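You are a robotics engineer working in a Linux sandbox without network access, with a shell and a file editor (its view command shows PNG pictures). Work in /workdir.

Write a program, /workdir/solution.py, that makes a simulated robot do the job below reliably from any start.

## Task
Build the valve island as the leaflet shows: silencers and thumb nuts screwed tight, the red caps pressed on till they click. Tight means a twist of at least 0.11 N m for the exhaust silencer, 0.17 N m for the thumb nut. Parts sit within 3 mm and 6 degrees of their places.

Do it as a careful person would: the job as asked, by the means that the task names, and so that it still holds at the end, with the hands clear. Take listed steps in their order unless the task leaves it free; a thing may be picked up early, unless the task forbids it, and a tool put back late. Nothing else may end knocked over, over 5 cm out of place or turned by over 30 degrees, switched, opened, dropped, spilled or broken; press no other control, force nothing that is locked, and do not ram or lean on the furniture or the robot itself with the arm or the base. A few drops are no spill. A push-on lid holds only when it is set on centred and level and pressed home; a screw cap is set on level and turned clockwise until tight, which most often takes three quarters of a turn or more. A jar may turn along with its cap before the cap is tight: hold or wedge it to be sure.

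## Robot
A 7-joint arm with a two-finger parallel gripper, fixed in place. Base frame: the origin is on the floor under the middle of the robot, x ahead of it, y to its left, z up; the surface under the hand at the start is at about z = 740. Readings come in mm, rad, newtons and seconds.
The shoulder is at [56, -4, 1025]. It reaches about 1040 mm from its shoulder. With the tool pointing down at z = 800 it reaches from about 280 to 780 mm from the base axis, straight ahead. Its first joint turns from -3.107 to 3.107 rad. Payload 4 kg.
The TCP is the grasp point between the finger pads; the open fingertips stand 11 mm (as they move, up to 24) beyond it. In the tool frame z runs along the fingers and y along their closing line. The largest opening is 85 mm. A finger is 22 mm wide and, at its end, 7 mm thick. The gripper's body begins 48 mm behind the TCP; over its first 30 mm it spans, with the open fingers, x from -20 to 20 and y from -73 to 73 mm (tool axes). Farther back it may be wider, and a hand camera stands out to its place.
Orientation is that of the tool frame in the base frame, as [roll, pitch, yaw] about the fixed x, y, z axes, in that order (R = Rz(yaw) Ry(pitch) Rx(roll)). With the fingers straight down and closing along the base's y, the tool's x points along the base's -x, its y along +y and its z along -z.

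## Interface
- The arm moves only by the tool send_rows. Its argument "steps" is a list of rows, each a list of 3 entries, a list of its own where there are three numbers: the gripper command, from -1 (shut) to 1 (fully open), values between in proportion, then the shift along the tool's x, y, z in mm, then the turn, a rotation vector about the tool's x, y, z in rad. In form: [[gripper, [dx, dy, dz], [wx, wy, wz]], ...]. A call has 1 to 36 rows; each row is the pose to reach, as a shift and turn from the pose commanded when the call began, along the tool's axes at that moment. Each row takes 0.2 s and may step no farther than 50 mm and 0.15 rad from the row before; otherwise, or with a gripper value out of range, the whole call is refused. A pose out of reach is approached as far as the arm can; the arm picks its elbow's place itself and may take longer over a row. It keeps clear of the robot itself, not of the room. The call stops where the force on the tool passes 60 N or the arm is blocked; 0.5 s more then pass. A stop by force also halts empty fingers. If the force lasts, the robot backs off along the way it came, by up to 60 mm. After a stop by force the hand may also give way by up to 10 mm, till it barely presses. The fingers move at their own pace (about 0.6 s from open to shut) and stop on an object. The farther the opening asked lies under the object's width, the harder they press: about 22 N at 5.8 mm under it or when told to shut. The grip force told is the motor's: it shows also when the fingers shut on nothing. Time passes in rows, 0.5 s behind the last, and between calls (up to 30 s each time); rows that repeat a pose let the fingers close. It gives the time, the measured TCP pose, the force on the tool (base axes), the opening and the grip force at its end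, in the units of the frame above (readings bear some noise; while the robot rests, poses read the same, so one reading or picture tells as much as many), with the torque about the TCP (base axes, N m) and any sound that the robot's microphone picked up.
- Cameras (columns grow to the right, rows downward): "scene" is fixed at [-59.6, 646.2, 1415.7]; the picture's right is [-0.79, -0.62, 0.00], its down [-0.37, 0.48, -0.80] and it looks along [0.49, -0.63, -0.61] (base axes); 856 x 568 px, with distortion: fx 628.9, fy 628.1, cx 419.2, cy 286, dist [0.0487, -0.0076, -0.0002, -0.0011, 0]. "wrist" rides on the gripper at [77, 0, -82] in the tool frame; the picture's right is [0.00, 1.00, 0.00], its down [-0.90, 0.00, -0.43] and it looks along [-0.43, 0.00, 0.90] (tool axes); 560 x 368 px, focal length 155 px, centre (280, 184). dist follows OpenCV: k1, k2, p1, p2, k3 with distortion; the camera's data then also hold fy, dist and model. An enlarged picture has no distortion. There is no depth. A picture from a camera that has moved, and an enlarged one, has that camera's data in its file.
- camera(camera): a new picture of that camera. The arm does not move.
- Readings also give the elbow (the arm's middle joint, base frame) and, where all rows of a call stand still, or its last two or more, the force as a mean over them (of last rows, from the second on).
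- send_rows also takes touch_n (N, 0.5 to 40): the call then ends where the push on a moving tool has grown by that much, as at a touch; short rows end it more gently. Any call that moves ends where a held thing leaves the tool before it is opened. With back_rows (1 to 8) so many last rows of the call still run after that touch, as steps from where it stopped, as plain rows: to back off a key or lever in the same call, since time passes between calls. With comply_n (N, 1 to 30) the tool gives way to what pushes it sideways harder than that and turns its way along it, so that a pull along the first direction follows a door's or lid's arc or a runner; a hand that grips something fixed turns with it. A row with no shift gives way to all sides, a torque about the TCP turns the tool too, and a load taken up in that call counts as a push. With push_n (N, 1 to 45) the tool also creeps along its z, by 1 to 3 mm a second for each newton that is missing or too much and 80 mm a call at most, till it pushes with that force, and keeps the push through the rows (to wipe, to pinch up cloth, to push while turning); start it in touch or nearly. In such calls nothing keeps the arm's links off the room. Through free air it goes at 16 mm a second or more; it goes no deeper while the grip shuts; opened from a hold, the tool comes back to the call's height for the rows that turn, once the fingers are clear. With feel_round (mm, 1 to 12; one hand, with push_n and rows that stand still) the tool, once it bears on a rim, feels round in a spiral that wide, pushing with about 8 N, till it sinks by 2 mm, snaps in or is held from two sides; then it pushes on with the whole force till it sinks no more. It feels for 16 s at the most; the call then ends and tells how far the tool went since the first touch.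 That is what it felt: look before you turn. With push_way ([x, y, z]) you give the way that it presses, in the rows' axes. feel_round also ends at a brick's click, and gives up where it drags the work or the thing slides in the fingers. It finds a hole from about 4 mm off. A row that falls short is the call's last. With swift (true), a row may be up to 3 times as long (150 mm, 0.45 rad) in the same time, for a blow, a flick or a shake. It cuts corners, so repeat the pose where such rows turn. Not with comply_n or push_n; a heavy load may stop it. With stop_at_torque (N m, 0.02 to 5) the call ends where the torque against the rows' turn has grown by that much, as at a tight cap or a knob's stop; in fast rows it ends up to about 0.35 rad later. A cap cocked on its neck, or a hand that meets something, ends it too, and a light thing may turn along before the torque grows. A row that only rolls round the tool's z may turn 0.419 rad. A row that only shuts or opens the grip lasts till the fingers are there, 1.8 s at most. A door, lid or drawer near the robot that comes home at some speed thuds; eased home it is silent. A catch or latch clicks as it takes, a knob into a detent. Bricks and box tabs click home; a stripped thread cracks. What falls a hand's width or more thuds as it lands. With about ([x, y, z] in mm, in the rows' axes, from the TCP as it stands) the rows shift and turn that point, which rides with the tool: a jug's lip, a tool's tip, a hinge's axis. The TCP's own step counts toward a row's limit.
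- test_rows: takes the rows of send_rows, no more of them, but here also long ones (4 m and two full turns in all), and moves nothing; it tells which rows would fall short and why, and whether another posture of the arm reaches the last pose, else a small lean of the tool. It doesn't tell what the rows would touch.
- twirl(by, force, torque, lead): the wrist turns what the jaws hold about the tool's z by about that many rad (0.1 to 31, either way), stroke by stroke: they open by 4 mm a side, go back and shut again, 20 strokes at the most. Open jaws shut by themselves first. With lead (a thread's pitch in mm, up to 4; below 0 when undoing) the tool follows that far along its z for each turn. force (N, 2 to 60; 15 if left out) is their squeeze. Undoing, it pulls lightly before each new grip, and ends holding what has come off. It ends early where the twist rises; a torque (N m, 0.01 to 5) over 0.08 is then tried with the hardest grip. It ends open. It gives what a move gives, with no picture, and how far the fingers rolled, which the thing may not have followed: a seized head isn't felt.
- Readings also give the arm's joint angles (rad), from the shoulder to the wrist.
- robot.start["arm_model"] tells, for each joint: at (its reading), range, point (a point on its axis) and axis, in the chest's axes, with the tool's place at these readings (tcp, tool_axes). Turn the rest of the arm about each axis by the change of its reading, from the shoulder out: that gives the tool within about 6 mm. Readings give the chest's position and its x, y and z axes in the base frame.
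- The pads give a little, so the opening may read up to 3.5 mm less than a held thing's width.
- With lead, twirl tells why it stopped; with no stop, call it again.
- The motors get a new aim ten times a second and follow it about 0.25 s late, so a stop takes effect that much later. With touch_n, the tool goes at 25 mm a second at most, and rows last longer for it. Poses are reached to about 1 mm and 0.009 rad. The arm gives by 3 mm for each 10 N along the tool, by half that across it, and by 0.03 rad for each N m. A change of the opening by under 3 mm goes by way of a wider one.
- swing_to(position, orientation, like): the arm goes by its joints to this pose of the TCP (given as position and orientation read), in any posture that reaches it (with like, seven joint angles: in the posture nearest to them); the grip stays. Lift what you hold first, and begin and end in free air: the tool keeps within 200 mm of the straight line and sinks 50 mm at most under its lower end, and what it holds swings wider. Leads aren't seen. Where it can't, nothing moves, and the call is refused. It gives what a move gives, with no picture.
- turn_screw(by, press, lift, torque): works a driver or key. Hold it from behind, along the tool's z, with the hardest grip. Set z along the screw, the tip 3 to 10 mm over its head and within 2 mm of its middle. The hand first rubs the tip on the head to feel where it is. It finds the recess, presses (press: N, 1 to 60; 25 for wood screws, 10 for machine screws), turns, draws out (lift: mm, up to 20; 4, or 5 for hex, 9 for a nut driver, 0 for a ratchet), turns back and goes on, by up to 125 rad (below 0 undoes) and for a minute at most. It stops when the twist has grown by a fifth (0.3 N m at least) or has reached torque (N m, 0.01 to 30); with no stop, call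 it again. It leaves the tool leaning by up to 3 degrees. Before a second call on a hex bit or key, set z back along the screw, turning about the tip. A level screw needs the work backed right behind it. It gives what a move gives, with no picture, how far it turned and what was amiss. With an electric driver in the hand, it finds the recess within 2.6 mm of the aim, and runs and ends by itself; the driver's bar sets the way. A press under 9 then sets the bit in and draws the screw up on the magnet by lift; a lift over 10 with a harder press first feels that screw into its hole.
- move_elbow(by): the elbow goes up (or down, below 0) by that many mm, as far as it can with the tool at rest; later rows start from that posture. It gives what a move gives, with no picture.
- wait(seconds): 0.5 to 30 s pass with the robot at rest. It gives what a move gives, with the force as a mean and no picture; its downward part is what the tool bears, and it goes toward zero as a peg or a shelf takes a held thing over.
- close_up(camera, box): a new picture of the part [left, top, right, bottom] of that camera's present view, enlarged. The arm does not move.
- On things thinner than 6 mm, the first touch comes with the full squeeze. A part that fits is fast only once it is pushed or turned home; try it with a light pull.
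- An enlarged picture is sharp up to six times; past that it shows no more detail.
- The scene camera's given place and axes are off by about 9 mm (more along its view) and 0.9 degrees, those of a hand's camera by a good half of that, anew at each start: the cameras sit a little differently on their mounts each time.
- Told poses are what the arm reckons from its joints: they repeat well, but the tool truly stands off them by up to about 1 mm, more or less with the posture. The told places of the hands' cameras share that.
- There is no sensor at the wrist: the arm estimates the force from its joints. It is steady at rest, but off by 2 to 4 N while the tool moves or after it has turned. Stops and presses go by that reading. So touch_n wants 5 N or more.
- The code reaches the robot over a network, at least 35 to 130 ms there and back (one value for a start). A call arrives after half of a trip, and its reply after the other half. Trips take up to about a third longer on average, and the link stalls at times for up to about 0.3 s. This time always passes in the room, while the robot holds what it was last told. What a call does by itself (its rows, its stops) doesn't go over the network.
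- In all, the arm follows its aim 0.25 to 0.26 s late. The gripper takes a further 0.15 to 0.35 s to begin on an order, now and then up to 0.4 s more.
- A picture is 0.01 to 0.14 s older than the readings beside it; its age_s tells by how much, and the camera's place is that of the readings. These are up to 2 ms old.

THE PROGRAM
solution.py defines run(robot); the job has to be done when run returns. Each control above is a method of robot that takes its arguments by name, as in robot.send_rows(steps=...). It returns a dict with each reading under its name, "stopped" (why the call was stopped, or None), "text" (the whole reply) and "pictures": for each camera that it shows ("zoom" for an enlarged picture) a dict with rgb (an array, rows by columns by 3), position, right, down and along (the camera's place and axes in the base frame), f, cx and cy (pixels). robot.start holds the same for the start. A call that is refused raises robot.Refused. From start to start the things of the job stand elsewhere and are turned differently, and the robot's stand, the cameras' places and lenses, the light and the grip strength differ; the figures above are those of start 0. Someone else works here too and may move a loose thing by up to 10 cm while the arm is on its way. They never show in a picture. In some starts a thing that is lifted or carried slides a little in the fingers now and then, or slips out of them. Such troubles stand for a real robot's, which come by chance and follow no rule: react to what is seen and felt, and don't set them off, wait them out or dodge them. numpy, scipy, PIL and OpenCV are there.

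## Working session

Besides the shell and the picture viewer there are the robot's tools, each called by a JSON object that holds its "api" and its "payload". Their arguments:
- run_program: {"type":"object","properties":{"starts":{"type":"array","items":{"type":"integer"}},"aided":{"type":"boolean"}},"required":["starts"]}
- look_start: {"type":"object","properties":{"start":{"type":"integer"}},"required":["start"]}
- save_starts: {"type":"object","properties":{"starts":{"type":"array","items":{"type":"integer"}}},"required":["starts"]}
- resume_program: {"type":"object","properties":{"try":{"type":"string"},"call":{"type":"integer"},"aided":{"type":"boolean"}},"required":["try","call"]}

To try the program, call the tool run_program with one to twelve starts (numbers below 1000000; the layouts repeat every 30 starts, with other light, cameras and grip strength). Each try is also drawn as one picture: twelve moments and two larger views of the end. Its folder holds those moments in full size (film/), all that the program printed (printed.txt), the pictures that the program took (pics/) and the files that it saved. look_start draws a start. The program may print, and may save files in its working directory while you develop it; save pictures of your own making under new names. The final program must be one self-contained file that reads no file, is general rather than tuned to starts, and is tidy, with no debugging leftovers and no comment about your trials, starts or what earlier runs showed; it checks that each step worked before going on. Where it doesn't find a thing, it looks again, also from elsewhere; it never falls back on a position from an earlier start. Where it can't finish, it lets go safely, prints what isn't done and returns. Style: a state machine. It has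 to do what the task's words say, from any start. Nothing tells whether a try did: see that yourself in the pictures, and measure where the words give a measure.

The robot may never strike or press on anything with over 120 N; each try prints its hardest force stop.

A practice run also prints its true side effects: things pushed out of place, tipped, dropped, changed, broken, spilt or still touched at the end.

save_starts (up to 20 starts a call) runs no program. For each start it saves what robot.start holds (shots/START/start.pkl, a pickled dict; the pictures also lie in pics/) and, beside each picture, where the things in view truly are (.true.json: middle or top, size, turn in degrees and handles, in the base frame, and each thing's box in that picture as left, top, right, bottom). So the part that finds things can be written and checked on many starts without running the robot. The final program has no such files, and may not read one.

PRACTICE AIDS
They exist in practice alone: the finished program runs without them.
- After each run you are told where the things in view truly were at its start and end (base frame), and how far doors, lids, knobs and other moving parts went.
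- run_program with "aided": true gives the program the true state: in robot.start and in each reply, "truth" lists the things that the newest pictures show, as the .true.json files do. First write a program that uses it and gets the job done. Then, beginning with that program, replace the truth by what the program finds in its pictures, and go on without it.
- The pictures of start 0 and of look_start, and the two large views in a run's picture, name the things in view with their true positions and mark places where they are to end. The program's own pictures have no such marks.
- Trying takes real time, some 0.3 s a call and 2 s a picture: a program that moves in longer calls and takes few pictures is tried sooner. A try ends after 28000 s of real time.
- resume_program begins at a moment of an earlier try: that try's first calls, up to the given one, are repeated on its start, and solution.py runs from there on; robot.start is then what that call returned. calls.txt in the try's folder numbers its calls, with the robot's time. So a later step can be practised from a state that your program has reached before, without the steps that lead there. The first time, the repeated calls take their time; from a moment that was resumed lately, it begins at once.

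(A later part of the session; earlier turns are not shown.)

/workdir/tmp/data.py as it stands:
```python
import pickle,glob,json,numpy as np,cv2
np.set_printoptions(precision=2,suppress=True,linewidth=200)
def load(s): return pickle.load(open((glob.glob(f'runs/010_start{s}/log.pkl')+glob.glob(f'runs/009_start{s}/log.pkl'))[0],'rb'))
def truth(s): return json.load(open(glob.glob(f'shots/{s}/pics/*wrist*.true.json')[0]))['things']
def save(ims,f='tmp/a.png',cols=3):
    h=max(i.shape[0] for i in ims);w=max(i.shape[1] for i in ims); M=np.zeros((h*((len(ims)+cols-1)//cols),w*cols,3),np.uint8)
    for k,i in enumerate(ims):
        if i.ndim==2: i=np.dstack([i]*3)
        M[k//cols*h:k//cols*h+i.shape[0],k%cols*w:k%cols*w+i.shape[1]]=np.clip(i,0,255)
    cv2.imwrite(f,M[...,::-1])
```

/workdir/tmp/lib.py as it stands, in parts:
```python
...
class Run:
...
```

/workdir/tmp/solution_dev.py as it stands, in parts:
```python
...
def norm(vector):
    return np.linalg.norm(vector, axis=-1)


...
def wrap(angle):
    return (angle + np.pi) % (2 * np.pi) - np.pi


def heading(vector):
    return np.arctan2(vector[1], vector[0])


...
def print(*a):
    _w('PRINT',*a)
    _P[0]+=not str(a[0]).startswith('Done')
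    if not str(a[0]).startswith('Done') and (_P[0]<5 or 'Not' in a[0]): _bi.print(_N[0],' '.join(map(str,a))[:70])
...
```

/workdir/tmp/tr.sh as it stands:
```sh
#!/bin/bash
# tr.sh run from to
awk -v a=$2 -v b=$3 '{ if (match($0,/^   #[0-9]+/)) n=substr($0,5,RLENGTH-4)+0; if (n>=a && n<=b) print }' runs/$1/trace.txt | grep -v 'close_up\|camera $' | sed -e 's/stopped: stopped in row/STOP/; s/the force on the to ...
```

```bash
cd /workdir; python3 - <<'EOF'
exec(open('tmp/lib.py').read())
for d in sorted(glob.glob('runs/014_*')):
    R=Run(d[5:]); last=-9
    for n,c in enumerate(R.calls):
        r=c[2]
        if 'orientation' in r and c[0]=='send_rows' and c[1]['steps'][-1][0]is not None:
            M=Rotation.from_euler('xyz',r['orientation']).as_matrix(); t=np.degrees(np.arccos(-M[2,2])); p=np.array(r['position'])
            if t>33 and p[2]<790 and c[1].get('touch_n'): print(d[9:],n,'tilt %.0f'%t,'r %.0f'%norm(p[:2]),'dir %.0f'%np.degrees(wrap(heading(M[:,2])-heading(p))),'cam %.1f'%M[2,0],np.array(r['joint angles']),r['finger_gap'])
        if 'out of reach' in r.get('text',''): print(d,n,[l for l in r['text'].split('\n') if 'out of reach' in l][0][:170])
EOF
grep -h "(L)" runs/014_*/trace.txt | grep ^pick | cut -c1-100; tmp/tr.sh 014_start0 498 514 130 | grep -v "^insp\|^deci"
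```

```text
runs/014_start0 3 out of reach, approached as far as the arm can: row 1
runs/014_start0 6 out of reach, approached as far as the arm can: row 1
runs/014_start0 9 out of reach, approached as far as the arm can: row 1
runs/014_start0 12 out of reach, approached as far as the arm can: row 1
runs/014_start0 15 out of reach, approached as far as the arm can: row 1
runs/014_start0 61 out of reach, approached as far as the arm can: row 1
runs/014_start0 92 out of reach, approached as far as the arm can: row 1
runs/014_start0 98 out of reach, approached as far as the arm can: row 1
runs/014_start0 101 out of reach, approached as far as the arm can: row 1
runs/014_start0 115 out of reach, approached as far as the arm can: row 1
runs/014_start0 118 out of reach, approached as far as the arm can: row 1
runs/014_start0 126 out of reach, approached as far as the arm can: row 1
runs/014_start0 135 out of reach, approached as far as the arm can: row 1
runs/014_start0 138 out of reach, approached as far as the arm can: row 1
runs/014_start0 146 out of reach, approached as far as the arm can: row 1
runs/014_start0 174 out of reach, approached as far as the arm can: row 1
runs/014_start0 183 out of reach, approached as far as the arm can: row 1
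runs/014_start0 218 out of reach, approached as far as the arm can: row 1
runs/014_start0 246 out of reach, approached as far as the arm can: row 1
runs/014_start0 257 out of reach, approached as far as the arm can: row 1
runs/014_start0 268 out of reach, approached as far as the arm can: row 1
runs/014_start0 308 out of reach, approached as far as the arm can: row 1
runs/014_start0 319 out of reach, approached as far as the arm can: row 1
runs/014_start0 325 out of reach, approached as far as the arm can: row 1
runs/014_start0 331 out of reach, approached as far as the arm can: row 1
runs/014_start0 337 out of reach, approached as far as the arm can: row 1
runs/014_start0 343 out of reach, approached as far as the arm can: row 1
runs/014_start0 354 out of reach, approached as far as the arm can: row 1
runs/014_start0 368 out of reach, approached as far as the arm can: row 1
runs/014_start0 397 out of reach, approached as far as the arm can: row 1
runs/014_start0 432 out of reach, approached as far as the arm can: row 1
runs/014_start10 4 out of reach, approached as far as the arm can: row 1
runs/014_start10 13 out of reach, approached as far as the arm can: row 1
runs/014_start10 16 out of reach, approached as far as the arm can: row 1
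runs/014_start10 55 out of reach, approached as far as the arm can: row 1
runs/014_start10 86 out of reach, approached as far as the arm can: row 1
runs/014_start10 140 out of reach, approached as far as the arm can: row 1
runs/014_start10 151 out of reach, approached as far as the arm can: row 1
runs/014_start10 160 out of reach, approached as far as the arm can: row 1
runs/014_start10 190 out of reach, approached as far as the arm can: row 1
runs/014_start10 199 out of reach, approached as far as the arm can: row 1
runs/014_start10 251 out of reach, approached as far as the arm can: row 1
runs/014_start10 260 out of reach, approached as far as the arm can: row 1
runs/014_start10 278 out of reach, approached as far as the arm can: row 1
runs/014_start10 301 out of reach, approached as far as the arm can: row 1
runs/014_start10 311 out of reach, approached as far as the arm can: row 1
runs/014_start10 318 out of reach, approached as far as the arm can: row 1
runs/014_start10 332 out of reach, approached as far as the arm can: row 1
runs/014_start10 336 out of reach, approached as far as the arm can: row 1
runs/014_start10 379 out of reach, approached as far as the arm can: row 1
runs/014_start10 390 out of reach, approached as far as the arm can: row 1
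runs/014_start10 396 out of reach, approached as far as the arm can: row 1
runs/014_start10 402 out of reach, approached as far as the arm can: row 1
runs/014_start10 408 out of reach, approached as far as the arm can: row 1
runs/014_start10 422 out of reach, approached as far as the arm can: row 1
runs/014_start10 426 out of reach, approached as far as the arm can: row 1
runs/014_start10 435 out of reach, approached as far as the arm can: row 1
runs/014_start10 500 out of reach, approached as far as the arm can: row 1
runs/014_start11 10 out of reach, approached as far as the arm can: row 1
runs/014_start11 13 out of reach, approached as far as the arm can: row 1
runs/014_start11 55 out of reach, approached as far as the arm can: row 1
start11 58 tilt 55 r 594 dir 103 cam 0.8 [-0.52  1.29 -0.13  0.99 -0.61  1.53  2.42] 34.8
runs/014_start11 64 out of reach, approached as far as the arm can: row 1
start11 67 tilt 47 r 594 dir 103 cam -0.7 [-0.31  1.18  0.27  1.11 -0.86  1.54 -0.58] 21.1
runs/014_start11 126 out of reach, approached as far as the arm can: row 1
runs/014_start11 141 out of reach, approached as far as the arm can: row 1
runs/014_start11 152 out of reach, approached as far as the arm can: row 1
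runs/014_start11 161 out of reach, approached as far as the arm can: row 1
runs/014_start11 192 out of reach, approached as far as the arm can: row 1
runs/014_start11 206 out of reach, approached as far as the arm can: row 1
start11 211 tilt 35 r 368 dir 155 cam -0.6 [ 0.59  0.89  0.27  1.75 -0.39  1.17  0.01] 65.1
runs/014_start11 219 out of reach, approached as far as the arm can: row 1
start11 230 tilt 35 r 589 dir 50 cam -0.6 [-0.38  0.84  0.04  1.89 -1.33  0.61 -0.74] 64.9
runs/014_start11 236 out of reach, approached as far as the arm can: row 1
start11 239 tilt 55 r 588 dir 75 cam 0.8 [-0.74  1.11 -0.22  1.54 -0.9   1.02  2.51] 51.9
runs/014_start11 243 out of reach, approached as far as the arm can: row 1
runs/014_start11 261 out of reach, approached as far as the arm can: row 1
runs/014_start11 271 out of reach, approached as far as the arm can: row 1
runs/014_start11 282 out of reach, approached as far as the arm can: row 1
runs/014_start11 317 out of reach, approached as far as the arm can: row 1
runs/014_start11 328 out of reach, approached as far as the arm can: row 1
runs/014_start11 339 out of reach, approached as far as the arm can: row 1
runs/014_start11 345 out of reach, approached as far as the arm can: row 1
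runs/014_start11 348 out of reach, approached as far as the arm can: row 1
runs/014_start11 366 out of reach, approached as far as the arm can: row 1
runs/014_start11 377 out of reach, approached as far as the arm can: row 1
runs/014_start11 383 out of reach, approached as far as the arm can: row 1
runs/014_start11 389 out of reach, approached as far as the arm can: row 1
runs/014_start11 400 out of reach, approached as far as the arm can: row 1
runs/014_start11 406 out of reach, approached as far as the arm can: row 1
runs/014_start11 485 out of reach, approached as far as the arm can: row 1
runs/014_start11 494 out of reach, approached as far as the arm can: row 1
runs/014_start11 500 out of reach, approached as far as the arm can: row 1
runs/014_start11 525 out of reach, approached as far as the arm can: row 1
runs/014_start11 533 out of reach, approached as far as the arm can: row 1
runs/014_start11 540 out of reach, approached as far as the arm can: row 1
runs/014_start11 547 out of reach, approached as far as the arm can: row 1
runs/014_start11 554 out of reach, approached as far as the arm can: row 1
runs/014_start11 563 out of reach, approached as far as the arm can: row 1
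runs/014_start11 577 out of reach, approached as far as the arm can: row 1
runs/014_start11 588 out of reach, approached as far as the arm can: row 1
runs/014_start11 596 out of reach, approached as far as the arm can: row 1
runs/014_start11 624 out of reach, approached as far as the arm can: row 1
runs/014_start11 628 out of reach, approached as far as the arm can: row 1
runs/014_start11 635 out of reach, approached as far as the arm can: row 1
runs/014_start11 639 out of reach, approached as far as the arm can: row 1
runs/014_start12 4 out of reach, approached as far as the arm can: row 1
runs/014_start12 13 out of reach, approached as far as the arm can: row 1
runs/014_start12 69 out of reach, approached as far as the arm can: row 1
runs/014_start12 114 out of reach, approached as far as the arm can: row 1
runs/014_start12 202 out of reach, approached as far as the arm can: row 1
runs/014_start12 211 out of reach, approached as far as the arm can: row 1
runs/014_start12 238 out of reach, approached as far as the arm can: row 1
runs/014_start12 245 out of reach, approached as far as the arm can: row 1
runs/014_start12 272 out of reach, approached as far as the arm can: row 1
runs/014_start12 286 out of reach, approached as far as the arm can: row 1
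runs/014_start12 297 out of reach, approached as far as the arm can: row 1
runs/014_start12 334 out of reach, approached as far as the arm can: row 1
runs/014_start12 345 out of reach, approached as far as the arm can: row 1
runs/014_start12 356 out of reach, approached as far as the arm can: row 1
runs/014_start12 367 out of reach, approached as far as the arm can: row 1
runs/014_start12 376 out of reach, approached as far as the arm can: row 1
runs/014_start2 8 out of reach, approached as far as the arm can: row 1
runs/014_start2 11 out of reach, approached as far as the arm can: row 1
runs/014_start2 14 out of reach, approached as far as the arm can: row 1
runs/014_start2 55 out of reach, approached as far as the arm can: row 1
runs/014_start2 86 out of reach, approached as far as the arm can: row 1
runs/014_start2 123 out of reach, approached as far as the arm can: row 1
runs/014_start2 144 out of reach, approached as far as the arm can: row 1
runs/014_start2 179 out of reach, approached as far as the arm can: row 1
runs/014_start3 4 out of reach, approached as far as the arm can: row 1
runs/014_start3 13 out of reach, approached as far as the arm can: row 1
runs/014_start3 54 out of reach, approached as far as the arm can: row 1
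runs/014_start3 60 out of reach, approached as far as the arm can: row 1
runs/014_start3 64 out of reach, approached as far as the arm can: row 1
runs/014_start3 71 out of reach, approached as far as the arm can: row 1
runs/014_start3 75 out of reach, approached as far as the arm can: row 1
runs/014_start3 84 out of reach, approached as far as the arm can: row 1
start3 87 tilt 45 r 397 dir 103 cam -0.7 [ 0.07  0.92  0.28  1.91 -0.86  1.17 -0.14] 35.5
runs/014_start3 93 out of reach, approached as far as the arm can: row 1
start3 98 tilt 45 r 468 dir 102 cam 0.7 [-0.08  0.96 -0.03  1.68 -0.67  1.11  2.68] 21.5
runs/014_start3 102 out of reach, approached as far as the arm can: row 1
runs/014_start3 105 out of reach, approached as far as the arm can: row 1
runs/014_start3 124 out of reach, approached as far as the arm can: row 1
runs/014_start3 154 out of reach, approached as far as the arm can: row 1
runs/014_start3 162 out of reach, approached as far as the arm can: row 1
runs/014_start3 214 out of reach, approached as far as the arm can: row 1
runs/014_start3 264 out of reach, approached as far as the arm can: row 1
runs/014_start3 275 out of reach, approached as far as the arm can: row 1
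runs/014_start3 281 out of reach, approached as far as the arm can: row 1
runs/014_start3 287 out of reach, approached as far as the arm can: row 1
runs/014_start3 307 out of reach, approached as far as the arm can: row 1
runs/014_start3 323 out of reach, approached as far as the arm can: row 1
runs/014_start3 344 out of reach, approached as far as the arm can: row 1
runs/014_start3 445 out of reach, approached as far as the arm can: row 1
runs/014_start3 492 out of reach, approached as far as the arm can: row 1
runs/014_start6 4 out of reach, approached as far as the arm can: row 1
runs/014_start6 7 out of reach, approached as far as the arm can: row 1
runs/014_start6 14 out of reach, approached as far as the arm can: row 1
runs/014_start6 55 out of reach, approached as far as the arm can: row 1
runs/014_start6 103 out of reach, approached as far as the arm can: row 1
runs/014_start6 128 out of reach, approached as far as the arm can: row 1
start6 133 tilt 35 r 604 dir -84 cam -0.6 [1.81 1.1  0.14 1.16 0.51 1.12 1.02] 65.6
runs/014_start6 139 out of reach, approached as far as the arm can: row 1
start6 142 tilt 55 r 607 dir -95 cam 0.8 [ 1.33  1.32  0.23  0.92  0.58  1.49 -2.31] 52.1
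runs/014_start6 146 out of reach, approached as far as the arm can: row 1
runs/014_start6 149 out of reach, approached as far as the arm can: row 1
runs/014_start6 179 out of reach, approached as far as the arm can: row 1
runs/014_start6 217 out of reach, approached as far as the arm can: row 1
runs/014_start6 284 out of reach, approached as far as the arm can: row 1
runs/014_start6 315 out of reach, approached as far as the arm can: row 1
runs/014_start6 363 out of reach, approached as far as the arm can: row 1
runs/014_start6 372 out of reach, approached as far as the arm can: row 1
runs/014_start6 375 out of reach, approached as far as the arm can: row 1
runs/014_start6 384 out of reach, approached as far as the arm can: row 1
runs/014_start6 408 out of reach, approached as far as the arm can: row 1
runs/014_start6 417 out of reach, approached as far as the arm can: row 1
runs/014_start6 422 out of reach, approached as far as the arm can: row 1
start6 425 tilt 45 r 780 dir -28 cam 0.7 [ 1.47  1.09  0.34  1.36  1.03  0.32 -1.8 ] 36.5
runs/014_start6 430 out of reach, approached as far as the arm can: row 1
start6 433 tilt 45 r 653 dir -46 cam 0.7 [ 1.16  0.98  0.36  1.72  1.16  0.48 -2.32] 22.4
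runs/014_start6 437 out of reach, approached as far as the arm can: row 1
runs/014_start6 455 out of reach, approached as far as the arm can: row 1
runs/014_start6 490 out of reach, approached as far as the arm can: row 1
runs/014_start6 500 out of reach, approached as far as the arm can: row 1
runs/014_start7 5 out of reach, approached as far as the arm can: row 1
runs/014_start7 10 out of reach, approached as far as the arm can: row 1
runs/014_start7 13 out of reach, approached as far as the arm can: row 1
runs/014_start7 54 out of reach, approached as far as the arm can: row 1
runs/014_start7 100 out of reach, approached as far as the arm can: row 1
runs/014_start7 113 out of reach, approached as far as the arm can: row 1
runs/014_start7 121 out of reach, approached as far as the arm can: row 1
runs/014_start7 139 out of reach, approached as far as the arm can: row 1
runs/014_start7 150 out of reach, approached as far as the arm can: row 1
runs/014_start7 187 out of reach, approached as far as the arm can: row 1
runs/014_start7 257 out of reach, approached as far as the arm can: row 1
runs/014_start7 268 out of reach, approached as far as the arm can: row 1
runs/014_start7 320 out of reach, approached as far as the arm can: row 1
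runs/014_start7 331 out of reach, approached as far as the arm can: row 1
runs/014_start7 337 out of reach, approached as far as the arm can: row 1
runs/014_start7 341 out of reach, approached as far as the arm can: row 1
runs/014_start7 344 out of reach, approached as far as the arm can: row 1
runs/014_start7 360 out of reach, approached as far as the arm can: row 1
runs/014_start7 364 out of reach, approached as far as the arm can: row 1
runs/014_start7 367 out of reach, approached as far as the arm can: row 1
runs/014_start7 376 out of reach, approached as far as the arm can: row 1
runs/014_start7 454 out of reach, approached as far as the arm can: row 1
runs/014_start7 491 out of reach, approached as far as the arm can: row 1
runs/014_start8 4 out of reach, approached as far as the arm can: row 1
runs/014_start8 13 out of reach, approached as far as the arm can: row 1
runs/014_start8 54 out of reach, approached as far as the arm can: row 1
runs/014_start8 87 out of reach, approached as far as the arm can: row 1
runs/014_start8 100 out of reach, approached as far as the arm can: row 1
runs/014_start8 123 out of reach, approached as far as the arm can: row 1
runs/014_start8 141 out of reach, approached as far as the arm can: row 1
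runs/014_start8 152 out of reach, approached as far as the arm can: row 1
runs/014_start8 160 out of reach, approached as far as the arm can: row 1
runs/014_start8 230 out of reach, approached as far as the arm can: row 1
runs/014_start8 246 out of reach, approached as far as the arm can: row 1
runs/014_start8 298 out of reach, approached as far as the arm can: row 1
runs/014_start8 307 out of reach, approached as far as the arm can: row 1
runs/014_start8 359 out of reach, approached as far as the arm can: row 1
runs/014_start8 379 out of reach, approached as far as the arm can: row 1
runs/014_start8 384 out of reach, approached as far as the arm can: row 1
runs/014_start8 388 out of reach, approached as far as the arm can: row 1
runs/014_start8 403 out of reach, approached as far as the arm can: row 1
runs/014_start8 408 out of reach, approached as far as the arm can: row 1
runs/014_start8 436 out of reach, approached as far as the arm can: row 1
runs/014_start8 461 out of reach, approached as far as the arm can: row 1
runs/014_start9 10 out of reach, approached as far as the arm can: row 1
runs/014_start9 13 out of reach, approached as far as the arm can: row 1
runs/014_start9 16 out of reach, approached as far as the arm can: row 1
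runs/014_start9 55 out of reach, approached as far as the arm can: row 1
runs/014_start9 61 out of reach, approached as far as the arm can: row 1
runs/014_start9 67 out of reach, approached as far as the arm can: row 1
runs/014_start9 93 out of reach, approached as far as the arm can: row 1
runs/014_start9 97 out of reach, approached as far as the arm can: row 1
runs/014_start9 109 out of reach, approached as far as the arm can: row 1
runs/014_start9 144 out of reach, approached as far as the arm can: row 1
runs/014_start9 162 out of reach, approached as far as the arm can: row 1
runs/014_start9 224 out of reach, approached as far as the arm can: row 1
runs/014_start9 235 out of reach, approached as far as the arm can: row 1
runs/014_start9 246 out of reach, approached as far as the arm can: row 1
runs/014_start9 250 out of reach, approached as far as the arm can: row 1
runs/014_start9 272 out of reach, approached as far as the arm can: row 1
runs/014_start9 278 out of reach, approached as far as the arm can: row 1
runs/014_start9 284 out of reach, approached as far as the arm can: row 1
runs/014_start9 290 out of reach, approached as far as the arm can: row 1
runs/014_start9 306 out of reach, approached as far as the arm can: row 1
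runs/014_start9 312 out of reach, approached as far as the arm can: row 1
runs/014_start9 318 out of reach, approached as far as the arm can: row 1
runs/014_start9 324 out of reach, approached as far as the arm can: row 1
runs/014_start9 330 out of reach, approached as far as the arm can: row 1
runs/014_start9 334 out of reach, approached as far as the arm can: row 1
pick [silencer in port 1] cpu 24 silencer(L) 0.95 [21.0, 154.0, -16.0]
pick [silencer in port 1] cpu 25 silencer(L) 0.92 [-11.0, 123.0, -16.0]
pick [orange valve in pocket 5] cpu 38 orange valve(L) 0.89 [-193.0, -168.0, -21.0]
pick [orange valve in pocket 5] cpu 42 orange valve(L) 0.94 [11.0, 141.0, -21.0]
pick [silencer in port 2] cpu 29 silencer(L) 0.80 [111.0, -72.0, -16.0]
pick [silencer in port 2] cpu 32 silencer(L) 0.77 [29.0, -150.0, -16.0]
pick [green valve in pocket 1] cpu 34 green valve(L) 0.93 [-474.0, 7.0, -21.0]
   #498 t1177 15  [-477.7,131.3,102.1] gap 24.7 F [0.3,1.4,-0.5] j3 -0.22 j7 -0.09
  GRASP final True open 30 tilt 0 goal [70.0,13.0,53.0] up 1.0
pick [red cap on valve 5] cpu 53 red cap 0.89 [-497.0,160.0,-31.0]
   #500 t1179 4  [-496.2,159.3,53.8] gap 29.6 F [-0.5,0.1,-0.8] j3 -0.19 j7 -0.14
   #502 t1180 1  [-496.2,160.9,46.6] gap 29.6 F [-0.3,-0.9,-0.6] j3 -0.19 j7 -0.14
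   #503 t1183 10 {'touch_n': 7} [-497.6,161.4,9.7] gap 29.6 F [0.2,0.7,1.3] j3 -0.19 j7 -0.15 STOP 10: the force on the tool chang
PRINT pick: the fingers met something on the way to the part
recover [red cap on valve 5] cpu 54 
   #504 t1184 1  [-497.1,160.6,9.9] gap 39.5 F [-0.0,1.1,2.3] j3 -0.19 j7 -0.15
   #505 t1185 3  [-496.5,160.1,63.6] gap 39.5 F [-0.2,0.1,-1.1] j3 -0.19 j7 -0.14
   #506 t1186 2  [-476.7,131.0,104.1] gap 39.5 F [-0.2,1.7,-0.7] j3 -0.21 j7 -0.09
  GRASP final True open 30 tilt 0 goal [70.0,13.0,53.0] up 1.0
pick [red cap on valve 5] cpu 54 red cap 0.90 [-496.0,160.0,-31.0]
   #508 t1188 4  [-496.5,160.1,55.8] gap 29.6 F [0.4,1.9,0.6] j3 -0.18 j7 -0.13
   #510 t1189 1  [-496.5,160.6,46.2] gap 29.6 F [0.8,1.8,0.1] j3 -0.18 j7 -0.13
   #511 t1192 10 {'touch_n': 7} [-497.7,161.3,8.7] gap 29.6 F [0.2,-0.4,-0.4] j3 -0.18 j7 -0.14 STOP 10: the force on the tool cha
PRINT pick: the fingers met something on the way to the part
recover [red cap on valve 5] cpu 55 
   #512 t1193 1  [-496.4,160.2,8.3] gap 39.5 F [0.3,-0.1,-0.2] j3 -0.18 j7 -0.13
   #513 t1194 3  [-496.4,160.6,64.0] gap 39.5 F [-0.5,-0.3,-1.1] j3 -0.18 j7 -0.12
   #514 t1195 2  [-476.6,131.9,103.9] gap 39.5 F [-0.5,0.2,-1.1] j3 -0.20 j7 -0.08
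```

```bash
cd /workdir && ls && wc -l src/* && cat build.sh && cat tmp/dev.py
```

```text
__pycache__
build.sh
exp_base.py
mont.py
pics
runs
shots
solution.py
src
start0
tmp
  103 src/a_base.py
  231 src/b_shapes.py
  268 src/c_view.py
  183 src/d_arm.py
  200 src/e_find.py
  144 src/f_bench.py
  258 src/g_plan.py
  553 src/h_job.py
 1940 total
#!/bin/bash
cd /workdir; cat src/[a-z]_*.py > solution.py
[ "$1" = dev ] && cat tmp/dev.py >> solution.py
python3 -m py_compile solution.py && wc -l solution.py


# ---- dev wrapper
import pickle as _pk, time as _time, traceback as _tb, builtins as _bi
_LOG=[]; _T=open('trace.txt','w',buffering=1); _N=[0]; _J=[None]; _P=[0]
def _w(*a): _bi.print(*a,file=_T)
def print(*a):
    _w('PRINT',*a)
    _P[0]+=not str(a[0]).startswith('Done')
    if not str(a[0]).startswith('Done') and (_P[0]<5 or 'Not' in a[0]): _bi.print(_N[0],' '.join(map(str,a))[:70])
def _r(v,n=1): return np.round(np.asarray(v,float),n).tolist()
class _Robot:
    def __init__(s,r): s.r=r; s.start=r.start; s.Refused=r.Refused; _LOG.append(('start',{},s.strip(r.start)))
    def strip(s,rep):
        rep=dict(rep); rep['pictures']={k:{a:b for a,b in p.items() if a!='rgb'} for k,p in (rep.get('pictures') or {}).items()}; return rep
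    def __getattr__(s,name):
        def call(**k):
            try: rep=getattr(s.r,name)(**k)
            except s.Refused as e:
                _LOG.append((name,k,str(e))); _w('   REFUSED',name,e); raise
            _N[0]+=1; _LOG.append((name,k,s.strip(rep)))
            o={a:(round(b,2) if isinstance(b,float) else b) for a,b in k.items() if a not in('steps','camera')}
            if name in('camera','close_up'): _w('   #%d'%_N[0],name,k.get('box','')); return rep
            J=_J[0]; p=np.array(rep['position'])
            if J and J.bench: p=apply(inverse(J.bench.frame),p+J.arm.bias)
            _w('   #%d t%.0f'%(_N[0],rep['clock']),name[:5],len(k.get('steps',[])),o or '',_r(p),'gap',rep['finger_gap'],'F',_r(rep.get('mean force') or rep['contact_force']),'j3 %.2f j7 %.2f'%(rep['joint angles'][2],rep['joint angles'][6]),
               *['%s: %s'%(a,str(rep[a])[:70]) for a in('stopped','heard','fingers rolled','the tool went since the first touch') if rep.get(a)])
            return rep
        return call
_S={}
def snap(J):
    t=lambda x:(x.kind.name+str(x.kind.colour),x.place,x.mark); b=J.bench
    return dict(frame=b.frame,manifold=b.manifold.place,scenery=[t(x) for x in b.scenery],fitted=[t(x) for x in b.fitted],loose=[t(x) for x in b.loose],
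      arm={k:v for k,v in vars(J.arm).items() if k not in('robot','reply')},part=J.part and t(J.part),seat=J.seat and J.seats.index(J.seat),
      grasp=J.grasp and {k:v for k,v in vars(J.grasp).items() if k!='part'},held=bool(J.held))
def _loc(P): return inverse(_J[0].bench.frame)@P
def _th(t): return '%s%s %.2f %s'%(t.kind.name,'' if t.upright else '(L)',t.mark,_r(_loc(t.place)[:3,3],0))
def _wrap(obj,name,before=None,after=None):
    f=getattr(obj,name) if obj else globals()[name]
    def g(*a,**k):
        if before: before(*a,**k)
        out=f(*a,**k)
        if after: after(out,*a,**k)
        return out
    g.__name__=name
    setattr(obj,name,g) if obj else globals().__setitem__(name,g)
def _state(n):
    def b(J):
        if J.bench: _S[_N[0]]=_pk.loads(_pk.dumps(snap(J)))
        _w('%s [%s] cpu %.0f'%(n,J.seat.name if J.seat else '',_time.process_time()), _th(J.part) if J.part and n in('inspect','decide','pick') else '')
    return b
for _n in 'locate calibrate survey search inspect decide pick grip set_down unload carry insert screw_on snap_on leave check run_down tighten press audit recover finish'.split():
    if hasattr(Job,_n): _wrap(Job,_n,_state(_n))
_wrap(Job,'survey',after=lambda o,J:_w('  BENCH',_r(J.bench.frame[:3,3]),'; '.join(_th(t) for t in J.bench.scenery+sorted(J.bench.loose,key=lambda t:t.kind.name))))
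_wrap(None,'calibrate',after=lambda o,tr:_w('  CAL',len(tr),_r(o[0][:3,3]),_r(rotvec(o[0]),3),'misfit %.2f'%o[2]))
_wrap(Job,'decide',after=lambda o,J:_w('  GRASP final',J.grasp.final,'open %.0f'%J.grasp.opening,'tilt %.0f'%np.degrees(np.arccos(min(1,-J.grasp.tool[2,2]))),'goal',_r(_loc(J.grasp.goal)[:3,3],0),'up %.1f'%J.grasp.goal[2,2]))
_wrap(Job,'gauge',after=lambda o,J,v:_w('  GAUGE',J.held.part.kind.name,_r(o[0],2),'%.3f'%o[1],'mark %.2f'%judge(J.held.part.kind,v.tool@inverse(J.held.hold),v)[0]))
_wrap(Job,'sight_seat',after=lambda o,J,v,g:_w('  SEAT',J.seat.kind.name,_r((inverse(J.place_of(J.seat))@o)[:2,3],2)))
_wrap(Job,'height',after=lambda o,J:_w('  HEIGHT',J.seat.kind.name,'%.1f'%o,'off',_r((_loc(J.in_hand().place)-_loc(J.held.goal))[:2,3],2)))
_wrap(None,'find_seated',after=lambda o,t,v:_w('  SEATED',t.kind.name,len(v),'%.2f'%o.mark,_r((inverse(_J[0].place_of(_J[0].seat))@o.place)[:3,3],2),'tilt %.1f'%np.degrees(np.arccos(min(1,o.place[2,2])))))
_wrap(Job,'grip',after=lambda o,J:_w('  SEEMING',J.part.kind.name,_r(J.held.hold[:3,:3].T@(apply(J.held.seeming,J.part.shape.middle)-J.part.shape.middle),2),'hold',_r(J.held.hold[:3,3],2)))
def run(robot):
    try:
        _J[0]=Job(_Robot(robot)); _J[0].run()
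    except Exception:
        _w(_tb.format_exc()); _bi.print('CRASH',_tb.format_exc()[-120:])
    finally:
        _pk.dump(_LOG,open('log.pkl','wb')); _pk.dump(_S,open('snaps.pkl','wb'))
```

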